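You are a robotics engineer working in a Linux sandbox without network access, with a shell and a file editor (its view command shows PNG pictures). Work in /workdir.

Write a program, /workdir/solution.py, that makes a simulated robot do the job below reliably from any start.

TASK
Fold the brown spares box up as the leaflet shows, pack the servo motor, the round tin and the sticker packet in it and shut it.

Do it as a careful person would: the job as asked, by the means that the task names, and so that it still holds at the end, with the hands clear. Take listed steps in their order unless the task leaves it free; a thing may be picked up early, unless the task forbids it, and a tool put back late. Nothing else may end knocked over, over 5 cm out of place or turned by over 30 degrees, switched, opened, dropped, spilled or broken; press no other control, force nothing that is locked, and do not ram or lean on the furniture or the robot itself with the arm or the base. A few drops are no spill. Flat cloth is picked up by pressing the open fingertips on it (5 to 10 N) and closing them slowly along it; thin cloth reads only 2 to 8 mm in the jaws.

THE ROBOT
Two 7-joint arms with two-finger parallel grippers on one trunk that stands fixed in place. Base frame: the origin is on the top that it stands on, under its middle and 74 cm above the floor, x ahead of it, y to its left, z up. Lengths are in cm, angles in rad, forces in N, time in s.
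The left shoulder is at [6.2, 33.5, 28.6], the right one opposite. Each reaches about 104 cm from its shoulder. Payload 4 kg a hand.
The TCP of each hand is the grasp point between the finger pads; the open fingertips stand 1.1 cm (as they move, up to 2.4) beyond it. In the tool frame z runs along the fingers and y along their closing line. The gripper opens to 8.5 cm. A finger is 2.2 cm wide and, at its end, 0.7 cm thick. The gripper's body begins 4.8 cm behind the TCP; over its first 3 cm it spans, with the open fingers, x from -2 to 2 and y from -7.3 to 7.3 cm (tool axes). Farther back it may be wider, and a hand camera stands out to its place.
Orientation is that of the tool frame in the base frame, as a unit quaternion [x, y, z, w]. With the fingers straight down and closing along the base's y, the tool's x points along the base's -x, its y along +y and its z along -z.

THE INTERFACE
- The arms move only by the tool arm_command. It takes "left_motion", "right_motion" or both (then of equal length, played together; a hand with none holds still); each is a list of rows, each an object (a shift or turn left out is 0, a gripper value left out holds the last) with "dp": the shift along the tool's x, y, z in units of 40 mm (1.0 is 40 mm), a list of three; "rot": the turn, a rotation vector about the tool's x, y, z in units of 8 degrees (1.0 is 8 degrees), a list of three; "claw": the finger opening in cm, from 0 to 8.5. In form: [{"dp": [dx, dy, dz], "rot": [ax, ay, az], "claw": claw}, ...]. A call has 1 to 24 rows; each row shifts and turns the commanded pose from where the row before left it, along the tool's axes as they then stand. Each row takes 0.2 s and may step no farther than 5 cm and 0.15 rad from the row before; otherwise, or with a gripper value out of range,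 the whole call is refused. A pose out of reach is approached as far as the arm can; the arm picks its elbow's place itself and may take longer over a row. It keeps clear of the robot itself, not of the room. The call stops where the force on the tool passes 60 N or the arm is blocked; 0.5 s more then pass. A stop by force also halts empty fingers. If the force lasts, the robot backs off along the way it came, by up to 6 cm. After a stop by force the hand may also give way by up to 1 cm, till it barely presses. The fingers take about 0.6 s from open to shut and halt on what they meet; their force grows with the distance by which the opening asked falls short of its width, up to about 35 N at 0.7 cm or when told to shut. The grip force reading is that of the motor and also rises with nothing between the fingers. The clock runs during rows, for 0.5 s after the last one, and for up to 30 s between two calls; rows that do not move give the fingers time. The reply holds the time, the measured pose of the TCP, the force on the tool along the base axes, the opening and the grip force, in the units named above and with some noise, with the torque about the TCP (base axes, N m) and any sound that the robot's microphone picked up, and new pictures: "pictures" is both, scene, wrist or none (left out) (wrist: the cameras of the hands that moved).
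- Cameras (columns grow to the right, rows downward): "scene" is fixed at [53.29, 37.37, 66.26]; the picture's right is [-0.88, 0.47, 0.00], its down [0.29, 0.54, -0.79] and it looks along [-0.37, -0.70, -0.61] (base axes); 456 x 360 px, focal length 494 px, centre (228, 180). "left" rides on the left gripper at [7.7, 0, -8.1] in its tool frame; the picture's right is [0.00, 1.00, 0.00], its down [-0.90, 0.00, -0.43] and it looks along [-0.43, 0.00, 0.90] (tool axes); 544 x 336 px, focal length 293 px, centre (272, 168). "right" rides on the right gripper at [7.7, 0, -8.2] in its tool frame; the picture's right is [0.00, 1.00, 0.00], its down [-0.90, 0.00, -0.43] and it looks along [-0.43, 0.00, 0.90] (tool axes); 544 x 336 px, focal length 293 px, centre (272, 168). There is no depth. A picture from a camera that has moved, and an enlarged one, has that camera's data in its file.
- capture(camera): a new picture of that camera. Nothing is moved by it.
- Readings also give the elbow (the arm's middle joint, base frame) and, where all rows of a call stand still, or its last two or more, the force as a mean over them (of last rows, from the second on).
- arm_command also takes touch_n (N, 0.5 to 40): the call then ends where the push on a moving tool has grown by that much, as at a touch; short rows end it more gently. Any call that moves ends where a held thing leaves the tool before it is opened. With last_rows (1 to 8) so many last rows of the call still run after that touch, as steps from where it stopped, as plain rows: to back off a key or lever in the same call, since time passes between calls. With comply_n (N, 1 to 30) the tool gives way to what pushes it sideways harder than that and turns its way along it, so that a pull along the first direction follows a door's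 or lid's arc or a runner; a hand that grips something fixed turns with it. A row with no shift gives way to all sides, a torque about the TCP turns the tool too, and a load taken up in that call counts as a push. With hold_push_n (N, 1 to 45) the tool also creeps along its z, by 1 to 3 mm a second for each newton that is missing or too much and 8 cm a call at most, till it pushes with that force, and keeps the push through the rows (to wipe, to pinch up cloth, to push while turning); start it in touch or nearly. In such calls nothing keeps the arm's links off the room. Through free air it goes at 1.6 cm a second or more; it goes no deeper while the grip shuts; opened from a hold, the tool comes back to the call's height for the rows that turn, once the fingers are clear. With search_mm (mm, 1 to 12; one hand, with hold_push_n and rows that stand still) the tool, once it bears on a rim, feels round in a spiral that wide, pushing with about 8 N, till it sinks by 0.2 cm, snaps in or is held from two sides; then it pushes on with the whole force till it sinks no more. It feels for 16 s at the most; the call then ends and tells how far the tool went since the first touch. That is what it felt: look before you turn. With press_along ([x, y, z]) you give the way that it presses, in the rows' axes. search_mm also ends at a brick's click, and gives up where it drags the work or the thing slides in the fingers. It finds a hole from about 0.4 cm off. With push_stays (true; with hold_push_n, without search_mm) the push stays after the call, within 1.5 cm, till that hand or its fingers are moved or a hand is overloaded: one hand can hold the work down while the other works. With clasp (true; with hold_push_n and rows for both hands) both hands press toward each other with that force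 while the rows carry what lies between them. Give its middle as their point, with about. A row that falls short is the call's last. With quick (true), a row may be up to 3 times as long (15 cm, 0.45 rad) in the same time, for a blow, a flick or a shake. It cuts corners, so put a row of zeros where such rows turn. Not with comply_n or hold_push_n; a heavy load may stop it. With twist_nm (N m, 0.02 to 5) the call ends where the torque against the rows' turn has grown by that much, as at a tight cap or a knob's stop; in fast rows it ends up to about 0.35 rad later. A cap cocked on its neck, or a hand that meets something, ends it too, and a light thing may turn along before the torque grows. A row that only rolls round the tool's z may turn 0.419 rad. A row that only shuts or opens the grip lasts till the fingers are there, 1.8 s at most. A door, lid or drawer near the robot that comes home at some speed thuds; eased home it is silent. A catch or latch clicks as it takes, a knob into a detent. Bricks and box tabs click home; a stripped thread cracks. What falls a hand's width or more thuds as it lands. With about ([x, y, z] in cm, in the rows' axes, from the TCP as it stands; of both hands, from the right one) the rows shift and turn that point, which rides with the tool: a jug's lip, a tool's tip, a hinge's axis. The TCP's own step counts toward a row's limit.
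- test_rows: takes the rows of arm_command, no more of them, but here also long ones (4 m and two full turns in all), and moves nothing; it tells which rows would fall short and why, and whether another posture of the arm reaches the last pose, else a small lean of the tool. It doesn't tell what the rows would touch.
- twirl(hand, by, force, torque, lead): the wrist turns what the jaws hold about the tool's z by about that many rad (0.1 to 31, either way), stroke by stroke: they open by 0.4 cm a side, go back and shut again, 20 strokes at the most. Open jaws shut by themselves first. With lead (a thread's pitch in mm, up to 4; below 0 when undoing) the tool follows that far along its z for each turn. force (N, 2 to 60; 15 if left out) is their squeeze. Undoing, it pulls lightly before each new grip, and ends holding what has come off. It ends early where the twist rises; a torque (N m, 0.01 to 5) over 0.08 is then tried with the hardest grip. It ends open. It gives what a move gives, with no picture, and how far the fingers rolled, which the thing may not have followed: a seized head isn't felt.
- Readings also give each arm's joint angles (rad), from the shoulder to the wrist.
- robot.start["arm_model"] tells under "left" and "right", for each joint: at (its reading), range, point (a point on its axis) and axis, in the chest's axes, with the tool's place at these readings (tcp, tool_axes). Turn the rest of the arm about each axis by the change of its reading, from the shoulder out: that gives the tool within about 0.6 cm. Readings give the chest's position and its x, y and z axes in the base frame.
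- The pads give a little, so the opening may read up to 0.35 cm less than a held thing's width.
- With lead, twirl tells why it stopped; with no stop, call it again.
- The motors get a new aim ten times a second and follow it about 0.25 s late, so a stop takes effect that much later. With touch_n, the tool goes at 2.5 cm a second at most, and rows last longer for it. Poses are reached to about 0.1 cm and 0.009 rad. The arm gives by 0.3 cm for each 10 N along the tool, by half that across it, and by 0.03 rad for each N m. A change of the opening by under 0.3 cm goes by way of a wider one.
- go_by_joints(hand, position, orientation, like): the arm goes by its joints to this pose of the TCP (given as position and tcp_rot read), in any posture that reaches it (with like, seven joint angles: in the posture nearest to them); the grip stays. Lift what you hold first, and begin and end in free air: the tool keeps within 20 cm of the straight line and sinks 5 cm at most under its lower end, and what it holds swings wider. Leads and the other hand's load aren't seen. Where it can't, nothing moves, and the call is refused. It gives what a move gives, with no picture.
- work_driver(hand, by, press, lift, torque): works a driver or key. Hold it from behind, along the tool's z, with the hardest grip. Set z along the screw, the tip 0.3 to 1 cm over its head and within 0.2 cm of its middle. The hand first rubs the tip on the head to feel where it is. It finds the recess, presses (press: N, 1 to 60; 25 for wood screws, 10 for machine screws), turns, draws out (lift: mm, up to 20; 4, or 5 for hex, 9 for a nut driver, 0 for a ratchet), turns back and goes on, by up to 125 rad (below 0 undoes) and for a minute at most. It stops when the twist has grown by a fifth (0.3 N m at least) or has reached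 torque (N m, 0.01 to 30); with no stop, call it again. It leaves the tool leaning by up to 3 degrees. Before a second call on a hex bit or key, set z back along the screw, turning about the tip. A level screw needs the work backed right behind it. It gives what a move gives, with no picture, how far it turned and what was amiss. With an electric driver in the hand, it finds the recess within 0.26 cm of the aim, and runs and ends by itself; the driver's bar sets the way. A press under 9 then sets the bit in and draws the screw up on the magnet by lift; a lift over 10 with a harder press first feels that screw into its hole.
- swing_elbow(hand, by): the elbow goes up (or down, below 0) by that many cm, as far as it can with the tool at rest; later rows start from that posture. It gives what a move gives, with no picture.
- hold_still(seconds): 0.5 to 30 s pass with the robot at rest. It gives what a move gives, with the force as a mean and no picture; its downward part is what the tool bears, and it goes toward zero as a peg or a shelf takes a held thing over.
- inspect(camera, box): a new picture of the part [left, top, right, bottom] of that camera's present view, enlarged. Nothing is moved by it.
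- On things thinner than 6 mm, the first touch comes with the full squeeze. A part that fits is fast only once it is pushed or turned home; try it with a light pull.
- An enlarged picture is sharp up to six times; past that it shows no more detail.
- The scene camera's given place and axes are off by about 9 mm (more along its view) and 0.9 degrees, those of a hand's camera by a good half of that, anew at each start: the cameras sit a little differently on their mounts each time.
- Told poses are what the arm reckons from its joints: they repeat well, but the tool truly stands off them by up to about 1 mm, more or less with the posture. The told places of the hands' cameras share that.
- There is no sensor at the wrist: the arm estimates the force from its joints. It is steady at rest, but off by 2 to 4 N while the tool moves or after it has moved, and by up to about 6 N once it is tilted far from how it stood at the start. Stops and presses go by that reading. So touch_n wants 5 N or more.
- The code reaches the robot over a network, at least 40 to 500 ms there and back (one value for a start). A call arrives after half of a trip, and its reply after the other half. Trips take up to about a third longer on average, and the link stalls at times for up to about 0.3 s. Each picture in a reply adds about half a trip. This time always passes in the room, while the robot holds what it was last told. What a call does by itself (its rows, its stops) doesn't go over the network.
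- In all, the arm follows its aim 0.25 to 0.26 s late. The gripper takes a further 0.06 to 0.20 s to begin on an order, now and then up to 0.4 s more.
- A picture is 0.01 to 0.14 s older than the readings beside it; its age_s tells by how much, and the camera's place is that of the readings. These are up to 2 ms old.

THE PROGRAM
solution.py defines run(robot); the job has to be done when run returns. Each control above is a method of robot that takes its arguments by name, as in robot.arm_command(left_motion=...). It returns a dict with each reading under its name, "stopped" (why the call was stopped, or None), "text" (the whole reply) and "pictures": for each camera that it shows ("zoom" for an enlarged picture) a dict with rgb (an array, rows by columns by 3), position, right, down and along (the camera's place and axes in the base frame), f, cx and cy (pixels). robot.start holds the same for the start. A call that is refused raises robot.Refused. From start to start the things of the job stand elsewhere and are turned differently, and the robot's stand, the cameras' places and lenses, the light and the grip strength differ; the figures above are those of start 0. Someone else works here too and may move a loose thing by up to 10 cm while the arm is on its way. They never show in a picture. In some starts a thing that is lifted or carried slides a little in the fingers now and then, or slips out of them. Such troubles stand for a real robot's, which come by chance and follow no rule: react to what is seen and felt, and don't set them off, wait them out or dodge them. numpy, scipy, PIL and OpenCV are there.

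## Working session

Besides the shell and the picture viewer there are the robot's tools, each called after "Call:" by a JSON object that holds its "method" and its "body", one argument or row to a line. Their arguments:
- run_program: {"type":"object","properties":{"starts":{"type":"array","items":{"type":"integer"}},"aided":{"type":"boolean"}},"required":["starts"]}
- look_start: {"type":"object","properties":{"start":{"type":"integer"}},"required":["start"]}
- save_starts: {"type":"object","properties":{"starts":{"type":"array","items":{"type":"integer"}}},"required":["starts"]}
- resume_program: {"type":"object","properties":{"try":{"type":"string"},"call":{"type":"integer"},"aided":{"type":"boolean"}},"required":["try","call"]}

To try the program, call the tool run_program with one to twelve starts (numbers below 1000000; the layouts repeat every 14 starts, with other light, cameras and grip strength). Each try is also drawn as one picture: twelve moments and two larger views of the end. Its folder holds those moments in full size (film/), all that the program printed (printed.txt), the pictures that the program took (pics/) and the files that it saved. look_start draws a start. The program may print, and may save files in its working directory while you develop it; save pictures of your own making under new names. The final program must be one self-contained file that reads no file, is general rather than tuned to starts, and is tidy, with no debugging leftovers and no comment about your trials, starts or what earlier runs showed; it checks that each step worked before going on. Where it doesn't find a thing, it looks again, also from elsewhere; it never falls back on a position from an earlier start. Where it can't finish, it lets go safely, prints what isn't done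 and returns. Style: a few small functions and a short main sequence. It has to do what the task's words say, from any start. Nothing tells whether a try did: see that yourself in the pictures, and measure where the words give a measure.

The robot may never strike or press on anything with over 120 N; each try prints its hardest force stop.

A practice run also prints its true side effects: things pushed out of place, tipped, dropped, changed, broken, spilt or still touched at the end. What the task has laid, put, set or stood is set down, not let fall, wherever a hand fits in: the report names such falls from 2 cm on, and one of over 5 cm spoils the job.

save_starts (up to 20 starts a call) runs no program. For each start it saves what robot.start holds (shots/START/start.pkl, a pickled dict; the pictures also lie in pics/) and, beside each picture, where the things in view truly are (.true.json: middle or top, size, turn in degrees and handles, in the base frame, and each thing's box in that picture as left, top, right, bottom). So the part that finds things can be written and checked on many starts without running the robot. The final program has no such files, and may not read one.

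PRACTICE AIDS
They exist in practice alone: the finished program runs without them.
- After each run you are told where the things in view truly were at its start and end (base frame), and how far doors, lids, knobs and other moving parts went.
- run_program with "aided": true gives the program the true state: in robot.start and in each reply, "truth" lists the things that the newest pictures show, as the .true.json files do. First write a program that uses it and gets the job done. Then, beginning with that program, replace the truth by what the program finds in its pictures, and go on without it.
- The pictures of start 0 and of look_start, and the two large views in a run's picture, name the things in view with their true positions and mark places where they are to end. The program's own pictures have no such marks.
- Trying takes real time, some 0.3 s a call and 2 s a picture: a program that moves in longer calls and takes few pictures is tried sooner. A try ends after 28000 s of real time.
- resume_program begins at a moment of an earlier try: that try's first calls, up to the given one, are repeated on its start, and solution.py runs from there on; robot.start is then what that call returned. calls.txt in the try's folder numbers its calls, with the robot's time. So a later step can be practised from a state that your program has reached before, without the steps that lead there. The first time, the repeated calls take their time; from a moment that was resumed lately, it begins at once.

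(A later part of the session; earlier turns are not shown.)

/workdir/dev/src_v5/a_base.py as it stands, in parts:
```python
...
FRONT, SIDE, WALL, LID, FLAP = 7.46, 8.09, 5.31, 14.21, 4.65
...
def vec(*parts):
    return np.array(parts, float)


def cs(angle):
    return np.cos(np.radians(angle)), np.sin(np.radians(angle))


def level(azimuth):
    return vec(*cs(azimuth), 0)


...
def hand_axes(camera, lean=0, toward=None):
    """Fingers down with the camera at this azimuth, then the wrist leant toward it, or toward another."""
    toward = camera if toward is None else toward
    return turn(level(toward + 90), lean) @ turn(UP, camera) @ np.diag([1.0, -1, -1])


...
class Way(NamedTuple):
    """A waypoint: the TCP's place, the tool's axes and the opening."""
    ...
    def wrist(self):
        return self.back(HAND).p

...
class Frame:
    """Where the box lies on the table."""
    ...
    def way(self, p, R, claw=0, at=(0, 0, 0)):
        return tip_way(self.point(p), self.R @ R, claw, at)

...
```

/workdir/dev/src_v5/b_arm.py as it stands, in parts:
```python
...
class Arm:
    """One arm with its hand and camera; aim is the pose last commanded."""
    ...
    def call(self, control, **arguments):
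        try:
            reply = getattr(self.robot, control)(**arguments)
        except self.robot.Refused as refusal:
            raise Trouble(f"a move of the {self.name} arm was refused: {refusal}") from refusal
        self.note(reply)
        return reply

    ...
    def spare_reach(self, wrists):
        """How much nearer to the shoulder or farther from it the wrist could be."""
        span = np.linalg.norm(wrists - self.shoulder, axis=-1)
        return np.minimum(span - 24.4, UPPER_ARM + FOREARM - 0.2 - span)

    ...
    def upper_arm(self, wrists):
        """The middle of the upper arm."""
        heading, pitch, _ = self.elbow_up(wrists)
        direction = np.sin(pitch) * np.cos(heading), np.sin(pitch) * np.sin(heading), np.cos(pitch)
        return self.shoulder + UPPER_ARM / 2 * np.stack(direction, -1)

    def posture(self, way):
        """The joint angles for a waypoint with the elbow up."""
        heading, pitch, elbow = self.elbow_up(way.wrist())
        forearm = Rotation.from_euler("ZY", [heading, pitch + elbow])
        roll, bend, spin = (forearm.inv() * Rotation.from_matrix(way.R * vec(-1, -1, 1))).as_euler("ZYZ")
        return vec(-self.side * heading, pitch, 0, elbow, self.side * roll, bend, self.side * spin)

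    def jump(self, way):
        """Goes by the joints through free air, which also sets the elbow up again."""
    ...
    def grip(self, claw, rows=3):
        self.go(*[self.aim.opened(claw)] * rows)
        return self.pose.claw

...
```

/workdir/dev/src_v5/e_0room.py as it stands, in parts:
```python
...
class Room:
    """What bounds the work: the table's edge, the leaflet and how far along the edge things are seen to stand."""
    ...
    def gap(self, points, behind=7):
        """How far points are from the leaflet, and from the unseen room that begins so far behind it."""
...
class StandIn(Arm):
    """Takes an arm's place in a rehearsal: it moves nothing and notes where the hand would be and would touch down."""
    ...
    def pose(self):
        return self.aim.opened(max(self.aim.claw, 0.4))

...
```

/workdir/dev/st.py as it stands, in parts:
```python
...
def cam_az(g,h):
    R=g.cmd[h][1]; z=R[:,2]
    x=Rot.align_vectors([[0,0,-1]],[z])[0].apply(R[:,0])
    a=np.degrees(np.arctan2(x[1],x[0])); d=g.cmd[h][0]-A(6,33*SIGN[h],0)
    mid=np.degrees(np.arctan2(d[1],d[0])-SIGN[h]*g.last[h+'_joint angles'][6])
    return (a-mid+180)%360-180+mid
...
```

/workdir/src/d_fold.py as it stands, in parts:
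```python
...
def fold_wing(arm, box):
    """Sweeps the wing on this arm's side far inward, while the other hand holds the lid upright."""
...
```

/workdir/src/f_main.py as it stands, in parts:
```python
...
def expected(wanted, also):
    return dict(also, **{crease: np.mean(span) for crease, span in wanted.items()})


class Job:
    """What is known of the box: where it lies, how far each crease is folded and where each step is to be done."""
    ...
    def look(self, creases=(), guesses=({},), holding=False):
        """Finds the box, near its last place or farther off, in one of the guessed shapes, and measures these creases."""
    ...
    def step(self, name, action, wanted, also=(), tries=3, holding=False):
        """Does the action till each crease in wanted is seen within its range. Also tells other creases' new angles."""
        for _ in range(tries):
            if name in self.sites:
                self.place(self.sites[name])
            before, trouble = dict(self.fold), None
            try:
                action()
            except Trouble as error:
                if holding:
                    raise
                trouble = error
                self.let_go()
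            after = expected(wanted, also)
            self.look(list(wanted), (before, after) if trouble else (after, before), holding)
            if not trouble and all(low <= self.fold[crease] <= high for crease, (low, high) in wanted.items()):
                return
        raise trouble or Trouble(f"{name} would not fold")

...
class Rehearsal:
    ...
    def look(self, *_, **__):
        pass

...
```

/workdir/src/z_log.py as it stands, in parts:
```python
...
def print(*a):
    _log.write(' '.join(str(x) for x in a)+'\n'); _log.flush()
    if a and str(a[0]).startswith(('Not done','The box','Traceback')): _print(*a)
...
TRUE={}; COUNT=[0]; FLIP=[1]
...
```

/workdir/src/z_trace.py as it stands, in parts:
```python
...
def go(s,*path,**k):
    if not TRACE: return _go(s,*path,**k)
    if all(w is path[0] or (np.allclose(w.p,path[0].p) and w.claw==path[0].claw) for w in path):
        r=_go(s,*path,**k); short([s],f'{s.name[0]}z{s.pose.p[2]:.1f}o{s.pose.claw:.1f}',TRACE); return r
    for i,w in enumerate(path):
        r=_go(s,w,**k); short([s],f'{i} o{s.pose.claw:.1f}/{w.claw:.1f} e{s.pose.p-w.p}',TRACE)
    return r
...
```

Call:
{"method": "resume_program", "body": {
  "try": "070_start47",
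  "call": 370,
  "aided": true
}}

```text
start 47: the program ran to its end; ended at 1061 s after 84 calls; force stops 0; side effects: none; picture: runs/075_start47/film.png
truly, at the start (base frame, cm): brown spares box middle [26.9, -21.1, 0.1], turned 82.0 degrees; servo motor middle [38.7, -40.2, 1.0], turned 166.0 degrees; brown spares box inside top [26.7, -21.1, 0.2], turned 82.0 degrees; sticker packet middle [21.2, -39.7, 0.9], turned 115.0 degrees; brown spares box right front ear middle [38.4, -11.8, 0.1], turned to -0.0 degrees (shut 90.0, open 0.0); brown spares box inner wall middle [42.6, -23.2, 0.1], turned to -0.0 degrees (shut 90.0, open 0.0); brown spares box wall top middle [39.8, -22.8, 0.1], turned to -0.0 degrees (shut 90.0, open 0.0); brown spares box front wall middle [36.9, -22.4, 0.1], turned to -0.0 degrees (shut 90.0, open 0.0); brown spares box right side middle [28.3, -10.4, 0.1], turned to -0.0 degrees (shut 90.0, open 0.0); brown spares box left front ear middle [35.5, -33.1, 0.1], turned to -0.0 degrees (shut 90.0, open 0.0); brown spares box right back ear middle [18.3, -9.1, 0.1], turned to 0.0 degrees (shut 90.0, open 0.0); brown spares box left side middle [25.4, -31.7, 0.1], turned to -0.0 degrees (shut 90.0, open 0.0); brown spares box back wall middle [16.8, -19.7, 0.1], turned to -0.0 degrees (shut 90.0, open 0.0); brown spares box left back ear middle [15.5, -30.4, 0.1], turned to 0.0 degrees (shut 90.0, open 0.0); brown spares box right lid wing middle [8.1, -8.6, 0.1], turned to 0.0 degrees (shut 90.0, open 0.0)
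truly, at the end (base frame, cm): brown spares box right lid wing middle [36.8, -8.3, 3.3], turned to 91.9 degrees (shut 90.0, open 0.0); brown spares box left lid wing middle [36.7, -23.5, 3.3], turned to 96.0 degrees (shut 90.0, open 0.0); brown spares box right side middle [37.0, -7.9, 2.8], turned to 90.0 degrees (shut 90.0, open 0.0); brown spares box left side middle [36.9, -24.1, 2.8], turned to 89.7 degrees (shut 90.0, open 0.0); brown spares box lid middle [36.4, -16.0, 5.3], turned to 92.8 degrees (shut 90.0, open 0.0); brown spares box back wall middle [29.4, -16.0, 2.8], turned to 87.8 degrees (shut 90.0, open 0.0); brown spares box wall top middle [44.2, -16.0, 5.4], turned to 90.2 degrees (shut 90.0, open 0.0); brown spares box lid flap middle [43.6, -16.0, 3.0], turned to 87.1 degrees (shut 90.0, open 0.0); brown spares box inner wall middle [43.9, -16.0, 2.8], turned to 89.0 degrees (shut 90.0, open 0.0); brown spares box front wall middle [44.4, -16.0, 2.8], turned to 89.5 degrees (shut 90.0, open 0.0); red t-shirt middle [22.5, 29.8, 2.6], its own corners (two of the hem, then the upper outer ends) [[28.0, 32.1, 0.6], [25.4, 27.4, 0.2], [21.6, 33.1, 0.1], [22.6, 15.2, 0.7]], the middle of its top edge [18.5, 26.0, 0.2], 20% lying open
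truly, parts that move: brown spares box right front ear turns from 90 (shut) to 0 (open) degrees: -0 at the start, -0 to 89.6 on the way, 89.6 at the end; brown spares box inner wall turns from 90 (shut) to 0 (open) degrees: -0 at the start, -0 to 89 on the way, 89 at the end; brown spares box wall top turns from 90 (shut) to 0 (open) degrees: -0 at the start, -0 to 90.6 on the way, 90.2 at the end; brown spares box front wall turns from 90 (shut) to 0 (open) degrees: -0 at the start, -0 to 89.5 on the way, 89.5 at the end; brown spares box right side turns from 90 (shut) to 0 (open) degrees: -0 at the start, -0 to 90.1 on the way, 90 at the end; brown spares box left front ear turns from 90 (shut) to 0 (open) degrees: -0 at the start, -0 to -0 on the way, -0 at the end; brown spares box right back ear turns from 90 (shut) to 0 (open) degrees: 0 at the start, 0 to 93.9 on the way, 89.5 at the end; brown spares box left side turns from 90 (shut) to 0 (open) degrees: -0 at the start, -0 to 89.8 on the way, 89.7 at the end
```

```bash
cd /workdir; cat runs/075_start47/log.txt | cut -c1-170
```

```text
6 n3 o8.5/8.5 e[ 0. -0.  0.] None S+=90 S-=90 BE+=94 BE-=93 WT=91 IW=89 BW=29 LID=2 W+=92 W-=96 FL=59 x=36.0 y=-16.2
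[9] [ 35.9 -16.2   0.2] q0.90 BW=30(29)
14 n6 o8.5/8.5 e[-0.1  0.   0. ] None FW=90
16 n24 o8.5/8.5 e[-0.1  0.1 -0. ] None BW=78 LID=9 az=1.0
18 n12 o8.5/8.5 e[-0.   0.1 -0.1] None BW=90 LID=38
21 n4 o8.5/8.5 e[-0.   0.1 -0. ] None LID=56 x=36.2 az=0.0
[24] LETGO test
25 n3 o8.5/8.5 e[0. 0. 0.] None
27 n5 o8.5/8.5 e[0.  0.  0.1] None BW=84 LID=41
34 n3 o8.5/8.5 e[ 0. -0. -0.] None BW=42 LID=29
[37] [ 36.3 -16.2   0.6] q0.59 BW=62(42) LID=0(29)
[37] [ 36.3 -16.2   0.6] q0.58 BW=62(42) LID=0(29)
[37] [ 36.3 -16.2   0.5] q0.63 BW=2(42) LID=81(29)
[37] [ 36.3 -16.2   0.6] q0.61 BW=-3(42) LID=87(29)
42 n5 o8.5/8.5 e[-0.1  0.  -0. ] None az=1.0
44 n24 o8.5/8.5 e[ 0.  -0.  -0.1] None BW=79 LID=45
46 n2 o8.5/8.5 e[-0.  -0.  -0.1] None BW=84 LID=48
49 n4 o8.5/8.5 e[ 0.   0.1 -0.1] None BW=90 LID=57
53 n3 o8.5/8.5 e[-0.  -0.1 -0.1] None LID=65 x=36.5 az=0.0
55 n16 o3.7/3.6 e[ 0.   0.  -0.1] None FE+=90 BW=86 LID=72 FL=90 az=1.0
57 n6 o4.3/4.1 e[-0.1 -0.   1. ] None BE+=90 BE-=90 LID=75 FL=86 l[-4.  3. 19.]
59 n6 o8.5/8.5 e[-0.  0. -0.] None LID=63 FL=59
61 n3 o8.5/8.5 e[-0.  -0.1 -0. ] None BW=89 LID=67
63 n17 o3.4/3.3 e[ 0. -0.  0.] None BW=86 LID=72 FL=97
65 n6 o3.9/3.8 e[-0.1 -0.1  0.1] None LID=80 FL=94
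67 n3 o5.2/5.2 e[-0.1 -0.2 -0. ] None x=37.0 y=-16.0 az=0.0 l[-1. -3.  5.]
69 n16 o5.2/5.2 e[-0.1 -0.1 -0.1] None LID=93 FL=87
72 n3 o5.2/5.2 e[-0.1 -0.1 -0.1] None
78 n3 o8.5/8.5 e[0. 0. 0.] None
[81] [ 36.4 -15.9  -0.1] q0.97 BW=93(88) LID=86(93)
end
```

```bash
cd /workdir; ls runs/070_start134/film; grep -E "^(38[4-9]|42[4-8]|46[4-8]|50[4-8]) " runs/070_start134/calls.txt | tr '\n' ';'; echo; head -4 runs/070_start120/log.txt | cut -c1-260; head -3 runs/070_start134/log.txt | cut -c1-260;  cat runs/070_start134/printed.txt | tail -5 | cut -c1-400; cat dev/p3.py
```

```text
00_0s.png
01_50s.png
02_87s.png
03_133s.png
04_187s.png
05_283s.png
06_377s.png
07_537s.png
08_757s.png
09_938s.png
10_1102s.png
11_1225s.png
384 907.4 s capture;385 909.2 s arm_command;386 917.5 s go_by_joints;387 920.7 s arm_command;388 922.3 s arm_command;389 923.8 s arm_command;424 997.9 s capture;425 1001.3 s arm_command;426 1009.7 s go_by_joints;427 1012.9 s arm_command;428 1014.4 s arm_command;464 1091.7 s capture;465 1093.6 s arm_command;466 1102.0 s go_by_joints;467 1105.2 s arm_command;468 1106.8 s arm_command;504 1182.9 s capture;505 1185.6 s arm_command;506 1194.0 s go_by_joints;507 1197.2 s arm_command;508 1198.8 s arm_command;
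[24] cal [ 20.  -16.4 -50.1] [-0.7  0.2 -0.3 -0.5 -0.2  0.4] [ 0.4  0.2 -0.2 -0.3  0.2 -0.1]
room [ 61.3 -16.4 -45.1] [  34.     7.3 -131. ] ser[ 20.6 -41.7] rou[ 42.1 -27.5] sti[ 34.3 -35. ]
[ 39.  -31.  -38.1] [ 40.  -27.  -30.1] [ 38.5 -25.5 -28.1] [ 40.  -25.5 -22.1] [ 37.5 -30.5 -34.1] [ 39.5 -29.  -24.1] [ 39.  -24.  -10.1] [ 34.  -21.  -12.1] [ 38.5 -23.    1.9]
[25] sticker p [ 34.3 -35.3] 160 d0.1
[24] cal [ 20.1 -16.4 -49.8] [ 0.2 -0.   0.1 -0.1 -0.1 -0.2] [ 0.1 -0.4  1.2  0.2 -0.3 -0.2]
room [ 61.1 -16.4 -44.8] [  33.7    7.  -131. ] ser[ 21.5 -42.1] rou[ 42.2 -27.8] sti[ 34.5 -34.8]
[ 39.  -31.  -39.8] [ 39.5 -27.5 -29.8] [ 38.  -26.5 -31.8] [ 40.5 -26.5 -25.8] [ 37.5 -31.  -33.8] [ 39.5 -29.  -23.8] [ 39.  -24.  -11.8] [ 37.5 -22.5  -1.8] [ 38.5 -23.5   2.2]
Not done: folding the lid, packing, shutting the box (a move was stopped in row 8 (right hand): the arm was blocked (upper arm on something outside); the commanded pose is now the measured one).
exec(open('/workdir/dev/data.py').read())
class A: pass
import sys
for s,f in surveys().items():
    if sys.argv[1:] and str(s%14) not in sys.argv[1:]: continue
    W,b=survey_views(s,f)
    job=A(); job.arms=[]
    for n,sd in(('left',1),('right',-1)):
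        a=A(); a.name,a.side,a.flip,a.shoulder=n,sd,vec(1,1,1),vec(6,33*sd,28.58); job.arms.append(StandIn(a))
    T=sight_things(W); job.box,job.fold,job.room=b,dict(FLAT),Room(W,b,T.values())
    r=Rehearsal(job)
    for st in(fold_tray,fold_lid,shut_box): st(r)
    o=[]; arm=job.arms[1]
    def go(name,box,fold,busy,least):
        kind,th=KINDS[name],T[name]; obs=np.vstack([box.point(card_points(fold,1)),*[rim(KINDS[k],t) for k,t in T.items() if k!=name]])
        way,az,fits=choose_grasp(arm,job.room,kind,th,obs,least); lean=np.degrees(np.arccos(-way.R[2,2]))
        if fits and not least: o.append(f'{name[:5]} in l{lean:.0f} c{clearance(way,job.room,obs):.1f}'); del T[name]; return
        sp=free_spot(job.room,kind,th,obs,busy,least); h=azimuth_of(sp-arm.shoulder); T[name]=th._replace(centre=sp,azimuth=th.azimuth+h-az)
        R=turn(UP,h-az); end=Way(sp+R@(way.p-th.centre),R@way.R,way.claw-1)
        o.append(f'{name[:5]}{th.centre[:2]}>{sp[:2]} i{job.room.inside(sp):.1f} l{lean:.0f} c{clearance(way,job.room,obs):.1f}/{clearance(end,job.room,obs):.1f} r{arm.spare_reach(end.wrist()):.1f}')
    for name in sorted(T,key=lambda n:-KINDS[n].length):
        if distances(rim(KINDS[name],T[name]),np.vstack(r.busy)).min()<0.8: go(name,b,FLAT,r.busy,10)
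    fold={**r.fold,'back wall':32,'lid':0,'flap':60}
    for name in KINDS:
        for _ in range(3):
            if name in T: go(name,r.sites['the lid'],fold,(),0)
    print(s,s%14,job.room.leaflet and job.room.leaflet.pose,*[x.pose for x in list(r.sites.values())[-2:]],len({str(x.pose) for x in r.sites.values()}),*o,flush=True)
```

View /workdir/runs/070_start134/film.png

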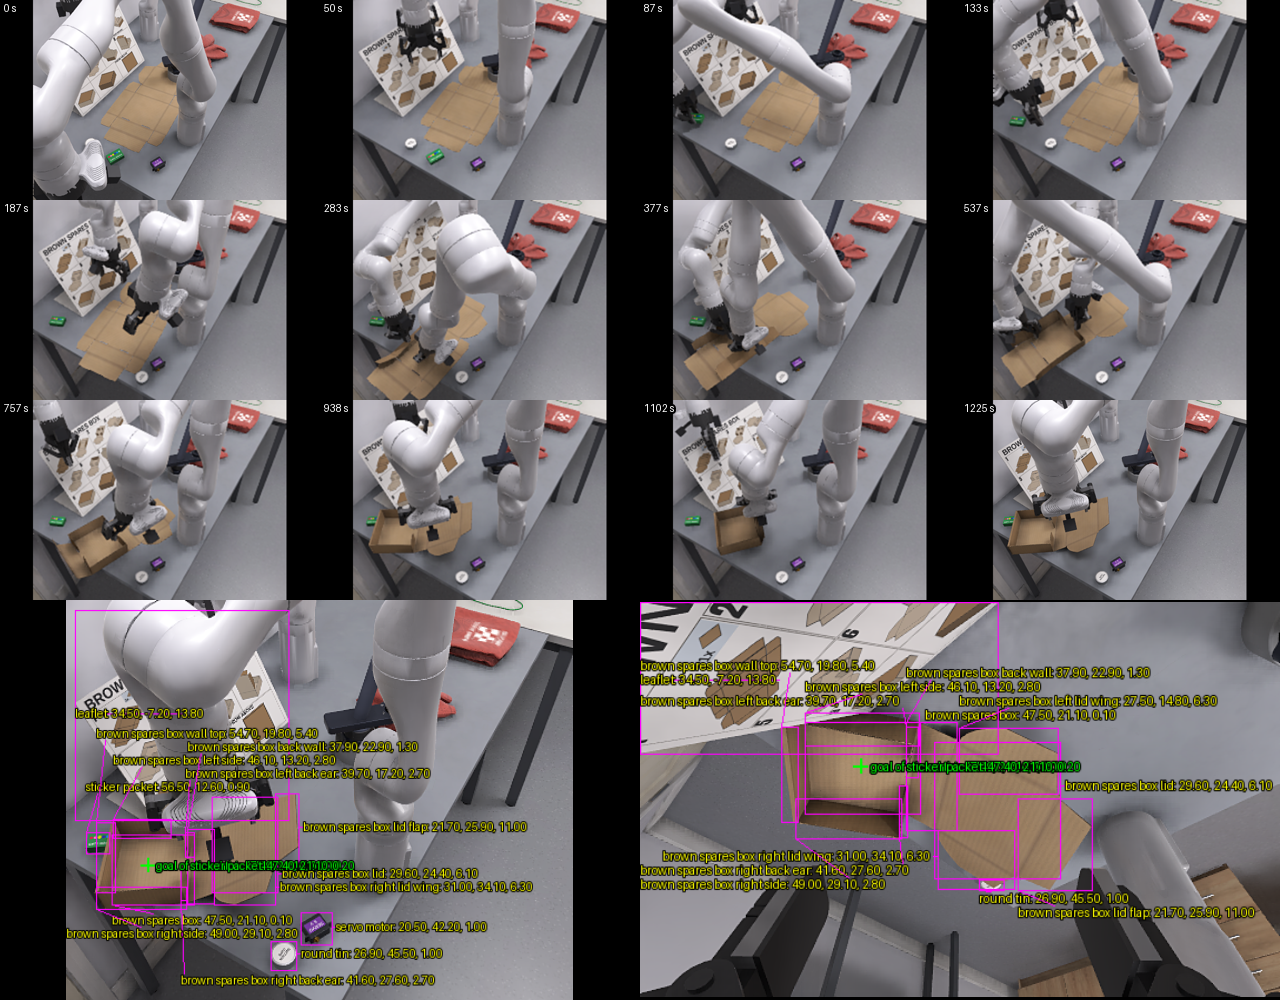

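```bash
cd /workdir; python3 - <<'EOF'
s=open('src/f_main.py').read()
s=s.replace('''            after = expected(wanted, also)
            self.look(list(wanted), (before, after) if trouble else (after, before), holding)
''','''            after = expected(wanted, also)
            halfway = {crease: (before[crease] + angle) / 2 for crease, angle in after.items()}
            self.look(list(wanted), (before, halfway, after) if trouble else (after, halfway, before), holding)
''')
open('src/f_main.py','w').write(s)
EOF
cp src/z_x.py dev/z_x_shut.py
cat > src/z_x.py <<'EOF'

def _run(robot):
    job=Job(robot); far,near=job.arms
    def model(arm):
        return 2*arm.upper_arm(arm.pose.wrist())-arm.shoulder
    _n=Arm.note
    def note(s,r):
        _n(s,r); s.elbow=vec(*r[s.name+'_elbow'])*s.flip; s.q=vec(*r[s.name+'_joint angles'])
    Arm.note=note
    def rep(l): print(l,'elbow',far.elbow,'model',model(far),'wall',f'{far.elbow@level(49):.1f} {model(far)@level(49):.1f}',far.q,far.posture(far.pose))
    for site in ((34,-21,-12),(37.5,-22.5,-1.8)):
      for swing in (0,1):
        box=Frame(*site); arm=far; print(site,swing)
        def at(u, v, z=14, lean=45):
            return box.way((u - FRONT, arm.side * (7.72 + v), z), hand_axes(0, lean, 75 * arm.side))
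        path = []
        for angle, radius in ((-35, 4.2), (0, 3.7), (50, 3.7), (90, 3.9), (163, 3.7)):
            c, s = cs(angle)
            path.append(at(radius * s - 0.1 * c + (1.1 if angle > 90 else -1.1), radius * c + 0.1 * s + 0.45))
        try:
            arm.jump(at(10, 8.5, 24, 24)); rep('jump')
            arm.go(at(-3.6, 8.3, 17, 35),step=3); rep('a')
            if swing: arm.call('swing_elbow',hand=arm.name,by=15); rep('swung')
            for w in (*path,at(6.3, -3), at(12, 5, 22, 24)):
                arm.go(w,step=3); rep('p')
        except Trouble as t:
            rep(str(t)[:60]); arm.call('swing_elbow',hand=arm.name,by=15); rep('swung')
EOF
dev/mk.sh src/[a-f]_*.py src/z_log.py src/z_x.py
```

```text
(no output)
```

Call:
{"method": "run_program", "body": {
  "starts": [134],
  "aided": true
}}

```text
start 134: the program ran to its end; ended at 45 s after 30 calls; force stops 0; side effects: pressed on wally- with the arm or base; picture: runs/076_start134/film.png
truly, at the start (base frame, cm): brown spares box middle [19.9, 16.3, 0.1], turned 140.0 degrees; servo motor middle [20.5, 42.2, 1.0], turned 19.0 degrees; brown spares box inside top [19.8, 16.2, 0.2], turned 140.0 degrees; round tin middle [42.2, 27.6, 1.0], turned 11.0 degrees; sticker packet middle [34.4, 35.1, 0.9], turned 19.0 degrees; leaflet middle [34.3, -7.0, 13.8], turned -139.0 degrees; brown spares box left side middle [28.1, 9.4, 0.1], turned to -0.0 degrees (shut 90.0, open 0.0); brown spares box left back ear middle [21.6, 1.7, 0.1], turned to 0.0 degrees (shut 90.0, open 0.0); brown spares box left front ear middle [34.6, 17.1, 0.1], turned to -0.0 degrees (shut 90.0, open 0.0); brown spares box left lid wing middle [14.3, -5.5, 0.1], turned to 0.0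 degrees (shut 90.0, open 0.0); brown spares box back wall middle [13.4, 8.6, 0.1], turned to -0.0 degrees (shut 90.0, open 0.0); brown spares box front wall middle [26.4, 24.0, 0.1], turned to -0.0 degrees (shut 90.0, open 0.0); brown spares box wall top middle [28.3, 26.2, 0.1], turned to -0.0 degrees (shut 90.0, open 0.0); brown spares box inner wall middle [30.1, 28.4, 0.1], turned to -0.0 degrees (shut 90.0, open 0.0); brown spares box lid middle [7.1, 1.1, 0.1], turned to 0.0 degrees (shut 90.0, open 0.0)
truly, at the end (base frame, cm): brown spares box middle [19.9, 16.3, 0.1], turned 140.0 degrees; servo motor middle [20.5, 42.2, 1.0], turned 19.0 degrees; brown spares box inside top [19.8, 16.2, 0.2], turned 140.0 degrees; round tin middle [42.2, 27.6, 1.0], turned 11.0 degrees; sticker packet middle [34.4, 35.1, 0.9], turned 19.0 degrees; brown spares box left side middle [28.1, 9.4, 0.1], turned to -0.0 degrees (shut 90.0, open 0.0); leaflet middle [35.2, -7.3, 13.8], turned -140.0 degrees; brown spares box left back ear middle [21.6, 1.7, 0.1], turned to 0.0 degrees (shut 90.0, open 0.0); brown spares box left front ear middle [34.6, 17.1, 0.1], turned to -0.0 degrees (shut 90.0, open 0.0); brown spares box back wall middle [13.4, 8.6, 0.1], turned to -0.0 degrees (shut 90.0, open 0.0); brown spares box front wall middle [26.4, 24.0, 0.1], turned to -0.0 degrees (shut 90.0, open 0.0); brown spares box wall top middle [28.3, 26.2, 0.1], turned to -0.0 degrees (shut 90.0, open 0.0); brown spares box left lid wing middle [14.3, -5.5, 0.1], turned to 0.0 degrees (shut 90.0, open 0.0); brown spares box inner wall middle [30.1, 28.4, 0.1], turned to -0.0 degrees (shut 90.0, open 0.0); brown spares box lid middle [7.1, 1.1, 0.1], turned to 0.0 degrees (shut 90.0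, open 0.0); brown spares box right side middle [11.7, 23.2, 0.1], turned to -0.0 degrees (shut 90.0, open 0.0)
truly, parts that move: brown spares box left side turns from 90 (shut) to 0 (open) degrees: -0 at the start, -0 to -0 on the way, -0 at the end; brown spares box left back ear turns from 90 (shut) to 0 (open) degrees: 0 at the start, 0 to 0 on the way, 0 at the end; brown spares box left front ear turns from 90 (shut) to 0 (open) degrees: -0 at the start, -0 to -0 on the way, -0 at the end; brown spares box left lid wing turns from 90 (shut) to 0 (open) degrees: 0 at the start, 0 to 0 on the way, 0 at the end; brown spares box back wall turns from 90 (shut) to 0 (open) degrees: -0 at the start, -0 to -0 on the way, -0 at the end; brown spares box front wall turns from 90 (shut) to 0 (open) degrees: -0 at the start, -0 to -0 on the way, -0 at the end; brown spares box wall top turns from 90 (shut) to 0 (open) degrees: -0 at the start, -0 to -0 on the way, -0 at the end; brown spares box inner wall turns from 90 (shut) to 0 (open) degrees: -0 at the start, -0 to -0 on the way, -0 at the end
```

```bash
cd /workdir; cat runs/076_start134/log.txt | cut -c1-190
```

```text
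(34, -21, -12) 0
jump elbow [21.9 23.  66.2] model [21.6 22.6 66.2] wall 31.7 31.3 [ 0.6  0.5  0.   1.5 -0.5  1.2 -0.2] [ 0.6  0.5  0.   1.5 -0.5  1.2 -0.2]
a elbow [19.3 27.2 68.1] model [18.  25.2 68.2] wall 33.2 30.8 [ 0.5  0.4 -0.2  2.1 -0.8  0.8  0.2] [ 0.6  0.3  0.   2.1 -0.9  0.8  0.3]
p elbow [26.4 25.8 64.7] model [23.6 21.7 65.1] wall 36.8 31.9 [ 0.4  0.5 -0.3  2.1 -1.1  0.7  0.5] [ 0.6  0.5  0.   2.1 -1.2  0.9  0.6]
p elbow [27.3 25.6 64.1] model [24.9 21.7 64.4] wall 37.2 32.7 [ 0.4  0.6 -0.2  2.  -1.   0.8  0.5] [ 0.5  0.6  0.   2.  -1.1  0.9  0.6]
p elbow [28.5 24.5 63.1] model [26.1 20.7 63.4] wall 37.2 32.8 [ 0.4  0.6 -0.2  1.9 -1.   0.8  0.4] [ 0.5  0.6  0.   1.9 -1.1  0.9  0.5]
p elbow [29.  23.1 62.4] model [26.4 19.4 62.7] wall 36.5 31.9 [ 0.4  0.6 -0.2  1.9 -1.   0.8  0.4] [ 0.6  0.6  0.   1.9 -1.1  0.9  0.4]
p elbow [28.7 21.2 62. ] model [25.6 17.4 62.4] wall 34.8 30.0 [ 0.5  0.7 -0.2  1.8 -1.   0.8  0.3] [ 0.7  0.6  0.   1.8 -1.1  0.9  0.4]
p elbow [30.3 20.5 60.6] model [27.8 17.1 60.9] wall 35.4 31.1 [ 0.5  0.7 -0.2  1.7 -0.9  0.8  0.3] [ 0.6  0.7  0.   1.7 -1.1  0.9  0.3]
p elbow [23.8 19.8 64.4] model [23.8 19.8 64.3] wall 30.6 30.6 [ 0.7  0.6  0.   1.4 -0.5  1.2 -0.2] [ 0.6  0.6  0.   1.4 -0.5  1.2 -0.2]
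(34, -21, -12) 1
jump elbow [22.1 23.3 66.2] model [21.7 22.6 66.2] wall 32.1 31.3 [ 0.6  0.5 -0.   1.5 -0.4  1.2 -0.2] [ 0.6  0.5  0.   1.5 -0.5  1.2 -0.2]
a elbow [19.4 27.4 68.1] model [18.  25.2 68.2] wall 33.4 30.8 [ 0.4  0.4 -0.2  2.1 -0.8  0.8  0.2] [ 0.6  0.3  0.   2.1 -0.9  0.8  0.3]
[14] right hand out of reach, approached as far as the arm can: row 1
swung elbow [19.5 27.4 68.1] model [18.  25.2 68.2] wall 33.5 30.8 [ 0.4  0.4 -0.2  2.1 -0.8  0.8  0.2] [ 0.6  0.3  0.   2.1 -0.9  0.8  0.3]
p elbow [26.6 26.2 64.6] model [23.5 21.7 65.1] wall 37.2 31.8 [ 0.3  0.5 -0.3  2.1 -1.1  0.7  0.5] [ 0.6  0.5  0.   2.1 -1.2  0.9  0.6]
p elbow [27.5 26.1 64.1] model [24.8 21.8 64.5] wall 37.8 32.7 [ 0.3  0.6 -0.3  2.  -1.   0.8  0.5] [ 0.5  0.5  0.   2.1 -1.1  0.9  0.6]
p elbow [28.7 24.9 63.1] model [26.1 20.8 63.5] wall 37.6 32.8 [ 0.4  0.6 -0.3  1.9 -1.   0.8  0.4] [ 0.5  0.6  0.   1.9 -1.1  0.9  0.5]
p elbow [29.2 23.5 62.4] model [26.3 19.4 62.8] wall 36.9 31.9 [ 0.4  0.6 -0.3  1.9 -1.   0.8  0.4] [ 0.6  0.6  0.   1.9 -1.1  0.9  0.5]
p elbow [29.  21.5 61.9] model [25.6 17.4 62.4] wall 35.3 30.0 [ 0.5  0.7 -0.3  1.8 -1.   0.7  0.3] [ 0.7  0.6  0.   1.8 -1.1  0.9  0.4]
p elbow [30.2 20.5 60.7] model [27.7 17.2 61. ] wall 35.3 31.1 [ 0.5  0.7 -0.2  1.7 -0.9  0.8  0.3] [ 0.6  0.7  0.   1.7 -1.1  0.9  0.3]
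p elbow [23.7 19.8 64.4] model [23.7 19.9 64.5] wall 30.5 30.6 [ 0.7  0.6  0.1  1.4 -0.5  1.2 -0.2] [ 0.6  0.6  0.   1.4 -0.5  1.1 -0.2]
(37.5, -22.5, -1.8) 0
jump elbow [21.  23.6 66.7] model [20.6 23.  66.7] wall 31.6 30.9 [ 0.6  0.4 -0.   1.5 -0.5  1.1 -0.4] [ 0.6  0.4  0.   1.5 -0.5  1.1 -0.4]
a elbow [18.6 27.  68.3] model [16.6 24.6 68.4] wall 32.6 29.4 [ 0.5  0.3 -0.2  2.1 -0.9  0.6  0. ] [ 0.7  0.3  0.   2.1 -1.   0.7  0.1]
[24] stopped in row 2 (right hand): the arm was blocked (upper arm on something outside); the commanded p
a move was stopped in row 2 (right hand): the arm was blocke elbow [25.7 27.5 65.4] model [20.2 21.4 66.5] wall 37.6 29.4 [ 0.3  0.5 -0.5  2.1 -1.1  0.5  0.4] [ 0.7  0.5  0.   2.1 -1.3  0.7 
[25] right hand out of reach, approached as far as the arm can: row 1
swung elbow [23.8 25.5 66. ] model [20.2 21.4 66.5] wall 34.9 29.4 [ 0.4  0.5 -0.3  2.1 -1.2  0.5  0.5] [ 0.7  0.5  0.   2.1 -1.3  0.7  0.5]
(37.5, -22.5, -1.8) 1
jump elbow [20.9 23.3 66.7] model [20.6 23.  66.8] wall 31.3 30.9 [ 0.6  0.4  0.   1.5 -0.5  1.1 -0.4] [ 0.6  0.4  0.   1.5 -0.5  1.1 -0.4]
a elbow [18.4 26.8 68.3] model [16.7 24.6 68.4] wall 32.3 29.5 [ 0.5  0.3 -0.2  2.1 -0.9  0.6  0.1] [ 0.7  0.3  0.   2.1 -1.   0.7  0.1]
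[28] right hand out of reach, approached as far as the arm can: row 1
swung elbow [18.5 26.8 68.3] model [16.7 24.6 68.4] wall 32.4 29.5 [ 0.5  0.3 -0.2  2.1 -0.9  0.6  0.1] [ 0.7  0.3  0.   2.1 -1.   0.7  0.1]
[29] stopped in row 2 (right hand): the arm was blocked (upper arm on something outside); the commanded p
a move was stopped in row 2 (right hand): the arm was blocke elbow [25.6 27.4 65.4] model [20.6 21.5 66.4] wall 37.5 29.7 [ 0.3  0.5 -0.5  2.1 -1.1  0.5  0.4] [ 0.7  0.5  0.   2.2 -1.3  0.7 
[30] right hand out of reach, approached as far as the arm can: row 1
swung elbow [23.7 25.3 66. ] model [20.5 21.5 66.4] wall 34.6 29.7 [ 0.4  0.5 -0.3  2.1 -1.2  0.6  0.4] [ 0.7  0.5  0.   2.2 -1.3  0.7  0.5]
```

```bash
cd /workdir; cat dev/data.py; cat > dev/p6.py <<'EOF'
exec(open('/workdir/dev/data.py').read())
class A: pass
room=Room.__new__(Room); room.edge=Frame(61.1,-16.4,-44.8); room.leaflet=Frame(34.3,7,-131)
a=A(); a.name,a.side,a.flip,a.shoulder='left',1,vec(1,1,1),vec(6,33,28.58)
for site in ((34,-21,-12),(37.5,-22.5,-1.8),(36,-24,-12),(35,-24,-20)):
    arm=StandIn(a); arm.aim=Way(vec(0,0,0),np.eye(3),0); fold_wing(arm,Frame(*site))
    B=np.array(arm.balls); g=room.gap(B[...,:3])-B[...,3]
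    print(site,g.min(0),'wristreach',arm.spare_reach(B[:,-1,:3]).min().round(1), g.min(1))
EOF
python3 dev/p6.py
```

```text
import glob,json,re,pickle,time,os,numpy as np
from PIL import Image
exec(''.join(open(f).read() for f in sorted(glob.glob('/workdir/src/[a-f]_*.py'))))
np.set_printoptions(precision=1,suppress=True,linewidth=200)
BOX={0:(29.2,-21.8,13),1:(25.2,-27.7,20),2:(30.6,-19,12),3:(34.7,-20.5,1),4:(28.8,-22.8,8),5:(26.9,-21.1,-8),6:(26.9,-28.7,4),7:(29,-25.6,27),8:(19.9,16.3,50),9:(25.9,-15.9,16),10:(26.1,-20.7,16),11:(28.2,-26.9,17),12:(29.9,-25.9,-30),13:(30.7,-26.9,19)}
def load(p):
    j=json.load(open(p.replace('.png','.json'))); j={k:(np.array(v) if isinstance(v,list) else v) for k,v in j.items()}; j['rgb']=np.array(Image.open(p).convert('RGB')); return j
def starts():
    out={}
    for d in sorted(glob.glob('/workdir/shots/*')):
        out[int(os.path.basename(d))]=list(pickle.load(open(d+'/start.pkl','rb'))['pictures'].values())
    return out
def surveys():
    out={}
    for d in sorted(glob.glob('/workdir/runs/0[4-9]*')):
        s=int(d.split('start')[1]); f=[p for p in sorted(glob.glob(d+'/pics/0[0-3]*.png')) if '000_' not in p][:6]
        if len(f)==6 and [os.path.basename(p)[:3] for p in f]==['012','016','020','024','028','032']: out[s]=f
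    return out
def survey_views(s,files,cal=True):
    flip=vec(1,-1 if s%14==8 else 1,1); m={'left':np.zeros(6),'right':np.zeros(6)}
    W=[View(load(p),m['left' if 'left' in p else 'right'],flip) for p in files]
    b=Frame(*(vec(*BOX[s%14])*vec(1,flip[1],flip[1])))
    if cal: b=fit_card(W,b,dict(FLAT),(10,6,3,2,2),list(m.values()))[0]
    return W,b
(34, -21, -12) [10.2 10.8  9.6 10.2 13.4  4.7  4.4  7.2  2.   6.2  4.7  2.7] wristreach 12.7 [3.5 3.4 4.6 3.9 6.1 4.5 3.4 2.9 2.  2.  3.  5.6 5.3 4.6 5.6]
(37.5, -22.5, -1.8) [10.4 11.   9.6 10.2 14.   6.   4.5  7.4  2.6  7.3  6.   4.3] wristreach 11.5 [4.3 4.8 6.  5.5 6.2 4.4 3.5 3.3 2.6 3.  4.3 5.8 5.  4.2 5.4]
(36, -24, -12) [11.  11.7 10.4 11.  14.3  5.5  5.2  8.   2.8  7.   5.5  3.6] wristreach 13.7 [4.4 4.2 5.5 4.8 6.9 5.3 4.2 3.7 2.8 2.8 3.8 6.5 6.3 5.4 6.4]
(35, -24, -20) [11.  11.6 10.5 11.1 13.5  4.4  5.1  7.7  2.2  6.   4.3  2.1] wristreach 11.0 [4.1 3.3 3.7 3.9 7.  5.4 4.2 3.6 2.4 2.1 3.  6.7 6.2 6.  6.6]
```

View /workdir/runs/076_start134/film.png

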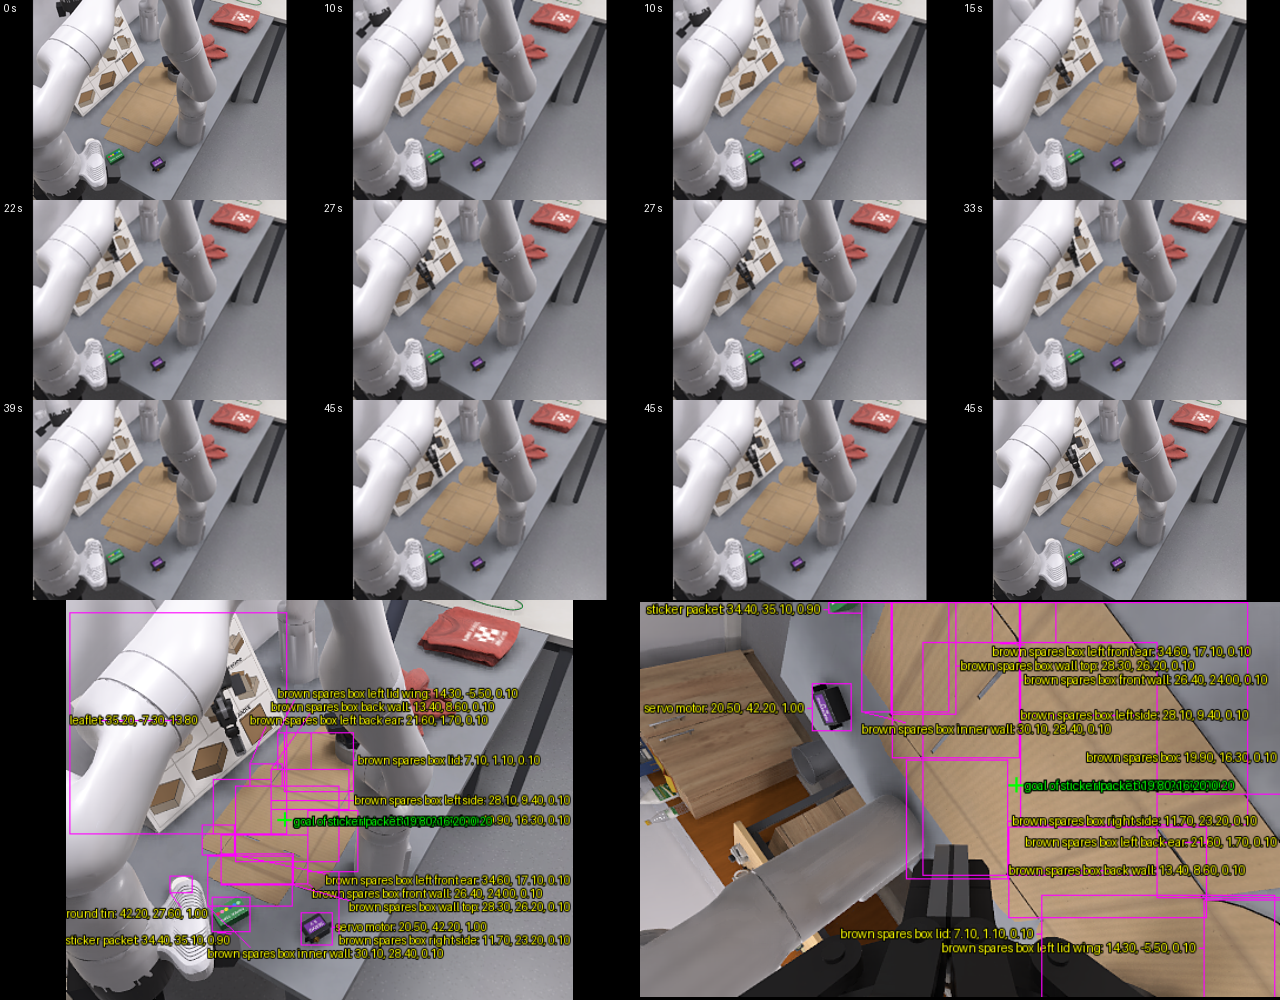

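```bash
cd /workdir; cat > src/z_x.py <<'EOF'

def _run(robot):
    job=Job(robot); far,near=job.arms
    _n=Arm.note
    def note(s,r):
        _n(s,r); s.elbow=vec(*r[s.name+'_elbow'])*s.flip; s.F=vec(*r[s.name+'_ft_force']); s.t=r['time_s']
    Arm.note=note
    def rep(l):
        robot.capture(camera='scene'); print(l,far.t,f'wall {far.elbow@level(45):.1f}',far.F,TRUE['leaflet']['centre'][:2],far.pose.wrist())
    for site in ((37.5,-22.5,-1.8),(34,-21,-12)):
        box=Frame(*site); arm=far; print(site)
        def at(u, v, z=14, lean=45):
            return box.way((u - FRONT, arm.side * (7.72 + v), z), hand_axes(0, lean, 75 * arm.side))
        path = []
        for angle, radius in ((-35, 4.2), (0, 3.7), (25, 3.7),(50, 3.7), (90, 3.9), (163, 3.7)):
            c, s = cs(angle)
            path.append(at(radius * s - 0.1 * c + (1.1 if angle > 90 else -1.1), radius * c + 0.1 * s + 0.45))
        try:
            arm.jump(at(10, 8.5, 24, 24)); rep('jump'); arm.grip(0)
            arm.jump(at(-3.6, 8.3, 17, 35)); rep('a')
            arm.jump(path[0]); rep('b')
            for w in (*path[1:],at(6.3, -3), at(12, 5, 22, 24)):
                arm.go(w,step=1); rep('p')
        except Trouble as t:
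            rep(str(t)[:60])
EOF
dev/mk.sh src/[a-f]_*.py src/z_log.py src/z_x.py
```

```text
(no output)
```

Call:
{"method": "run_program", "body": {
  "starts": [134],
  "aided": true
}}

```text
start 134: the program ran to its end; ended at 46 s after 44 calls; force stops 0; side effects: none; picture: runs/077_start134/film.png
truly, at the start (base frame, cm): brown spares box middle [19.9, 16.3, 0.1], turned 140.0 degrees; servo motor middle [20.5, 42.2, 1.0], turned 19.0 degrees; brown spares box inside top [19.8, 16.2, 0.2], turned 140.0 degrees; round tin middle [42.2, 27.6, 1.0], turned 11.0 degrees; sticker packet middle [34.4, 35.1, 0.9], turned 19.0 degrees; leaflet middle [34.3, -7.0, 13.8], turned -139.0 degrees; brown spares box left side middle [28.1, 9.4, 0.1], turned to -0.0 degrees (shut 90.0, open 0.0); brown spares box left back ear middle [21.6, 1.7, 0.1], turned to 0.0 degrees (shut 90.0, open 0.0); brown spares box left front ear middle [34.6, 17.1, 0.1], turned to -0.0 degrees (shut 90.0, open 0.0); brown spares box left lid wing middle [14.3, -5.5, 0.1], turned to 0.0 degrees (shut 90.0, open 0.0); brown spares box back wall middle [13.4, 8.6, 0.1], turned to -0.0 degrees (shut 90.0, open 0.0); brown spares box front wall middle [26.4, 24.0, 0.1], turned to -0.0 degrees (shut 90.0, open 0.0); brown spares box wall top middle [28.3, 26.2, 0.1], turned to -0.0 degrees (shut 90.0, open 0.0); brown spares box inner wall middle [30.1, 28.4, 0.1], turned to -0.0 degrees (shut 90.0, open 0.0); brown spares box lid middle [7.1, 1.1, 0.1], turned to 0.0 degrees (shut 90.0, open 0.0)
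truly, at the end (base frame, cm): brown spares box middle [19.9, 16.3, 0.1], turned 140.0 degrees; servo motor middle [20.5, 42.2, 1.0], turned 19.0 degrees; brown spares box inside top [19.8, 16.2, 0.2], turned 140.0 degrees; round tin middle [42.2, 27.6, 1.0], turned 11.0 degrees; sticker packet middle [34.4, 35.1, 0.9], turned 19.0 degrees; leaflet middle [35.2, -7.3, 13.8], turned -140.0 degrees; brown spares box left front ear middle [34.6, 17.1, 0.1], turned to -0.0 degrees (shut 90.0, open 0.0); brown spares box left side middle [28.1, 9.4, 0.1], turned to -0.0 degrees (shut 90.0, open 0.0); brown spares box left back ear middle [21.6, 1.7, 0.1], turned to 0.0 degrees (shut 90.0, open 0.0); brown spares box front wall middle [26.4, 24.0, 0.1], turned to -0.0 degrees (shut 90.0, open 0.0); brown spares box wall top middle [28.3, 26.2, 0.1], turned to -0.0 degrees (shut 90.0, open 0.0); brown spares box inner wall middle [30.1, 28.4, 0.1], turned to -0.0 degrees (shut 90.0, open 0.0); brown spares box back wall middle [13.4, 8.6, 0.1], turned to -0.0 degrees (shut 90.0, open 0.0); brown spares box left lid wing middle [14.3, -5.5, 0.1], turned to 0.0 degrees (shut 90.0, open 0.0); brown spares box right front ear middle [18.2, 31.0, 0.1], turned to -0.0 degrees (shut 90.0, open 0.0); brown spares box right side middle [11.7, 23.2, 0.1], turned to -0.0 degrees (shut 90.0, open 0.0)
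truly, parts that move: brown spares box left side turns from 90 (shut) to 0 (open) degrees: -0 at the start, -0 to -0 on the way, -0 at the end; brown spares box left back ear turns from 90 (shut) to 0 (open) degrees: 0 at the start, 0 to 0 on the way, 0 at the end; brown spares box left front ear turns from 90 (shut) to 0 (open) degrees: -0 at the start, -0 to -0 on the way, -0 at the end; brown spares box left lid wing turns from 90 (shut) to 0 (open) degrees: 0 at the start, 0 to 0 on the way, 0 at the end; brown spares box back wall turns from 90 (shut) to 0 (open) degrees: -0 at the start, -0 to -0 on the way, -0 at the end; brown spares box front wall turns from 90 (shut) to 0 (open) degrees: -0 at the start, -0 to -0 on the way, -0 at the end; brown spares box wall top turns from 90 (shut) to 0 (open) degrees: -0 at the start, -0 to -0 on the way, -0 at the end; brown spares box inner wall turns from 90 (shut) to 0 (open) degrees: -0 at the start, -0 to -0 on the way, -0 at the end
```

```bash
cd /workdir; cat runs/077_start134/log.txt | cut -c1-190
```

```text
(37.5, -22.5, -1.8)
jump 10.6 wall 31.4 [-0.4  0.   2.9] [34.3, -7.0] [44.6  6.6 54.4]
a 15.0 wall 29.8 [ 0.7 -0.3  2.6] [34.3, -7.0] [32.5 12.1 44.3]
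b 17.2 wall 31.3 [-0.5 -0.7  2.5] [34.3, -7.0] [33.6 11.8 37.7]
p 18.4 wall 32.3 [-1.2 -0.6  2.9] [34.3, -7.0] [36.  12.4 37.3]
p 19.5 wall 32.4 [-1.3 -1.9  3. ] [34.4, -7.0] [37.4 12.  37.5]
p 20.5 wall 32.5 [-0.4 -2.1  2.9] [34.5, -7.1] [38.8 10.9 37.5]
p 21.8 wall 32.0 [-1.7 -2.9  2.9] [34.5, -7.1] [39.9  8.5 37.4]
p 23.2 wall 30.2 [-0.8 -1.6  4. ] [34.5, -7.1] [39.2  4.9 37.5]
p 24.9 wall 31.3 [-1.  -1.2  3.6] [34.5, -7.1] [43.2  5.  37.5]
p 28.1 wall 27.4 [-0.8 -0.2  1.7] [34.5, -7.1] [46.5  3.4 52.3]
(34, -21, -12)
jump 29.9 wall 32.1 [-0.6  0.1  2. ] [34.5, -7.1] [45.9  6.5 54.4]
a 33.4 wall 31.7 [ 0.9 -1.3  3.1] [34.5, -7.1] [35.1 14.  44.3]
b 35.3 wall 33.0 [ 0.1 -1.3  3.2] [34.5, -7.1] [36.3 13.6 37.5]
p 36.5 wall 33.6 [-1.4 -1.3  3.6] [34.9, -7.2] [38.6 13.4 37.7]
p 37.6 wall 33.7 [-2.1 -0.8  4.9] [35.2, -7.3] [40.  12.7 37.7]
p 38.6 wall 33.7 [-1.  -1.1  3.1] [35.2, -7.3] [41.2 11.6 37.7]
p 39.9 wall 33.0 [-0.3 -1.5  2.9] [35.2, -7.3] [41.8  9.  37.6]
p 41.4 wall 31.6 [ 0.6 -2.2  4.5] [35.2, -7.3] [40.5  5.6 37.7]
p 43.0 wall 32.4 [-0.5 -1.   3.4] [35.2, -7.3] [44.6  4.8 37.6]
p 46.3 wall 28.1 [ 0.  -0.4  1.5] [35.2, -7.3] [47.3  2.5 52.6]
```

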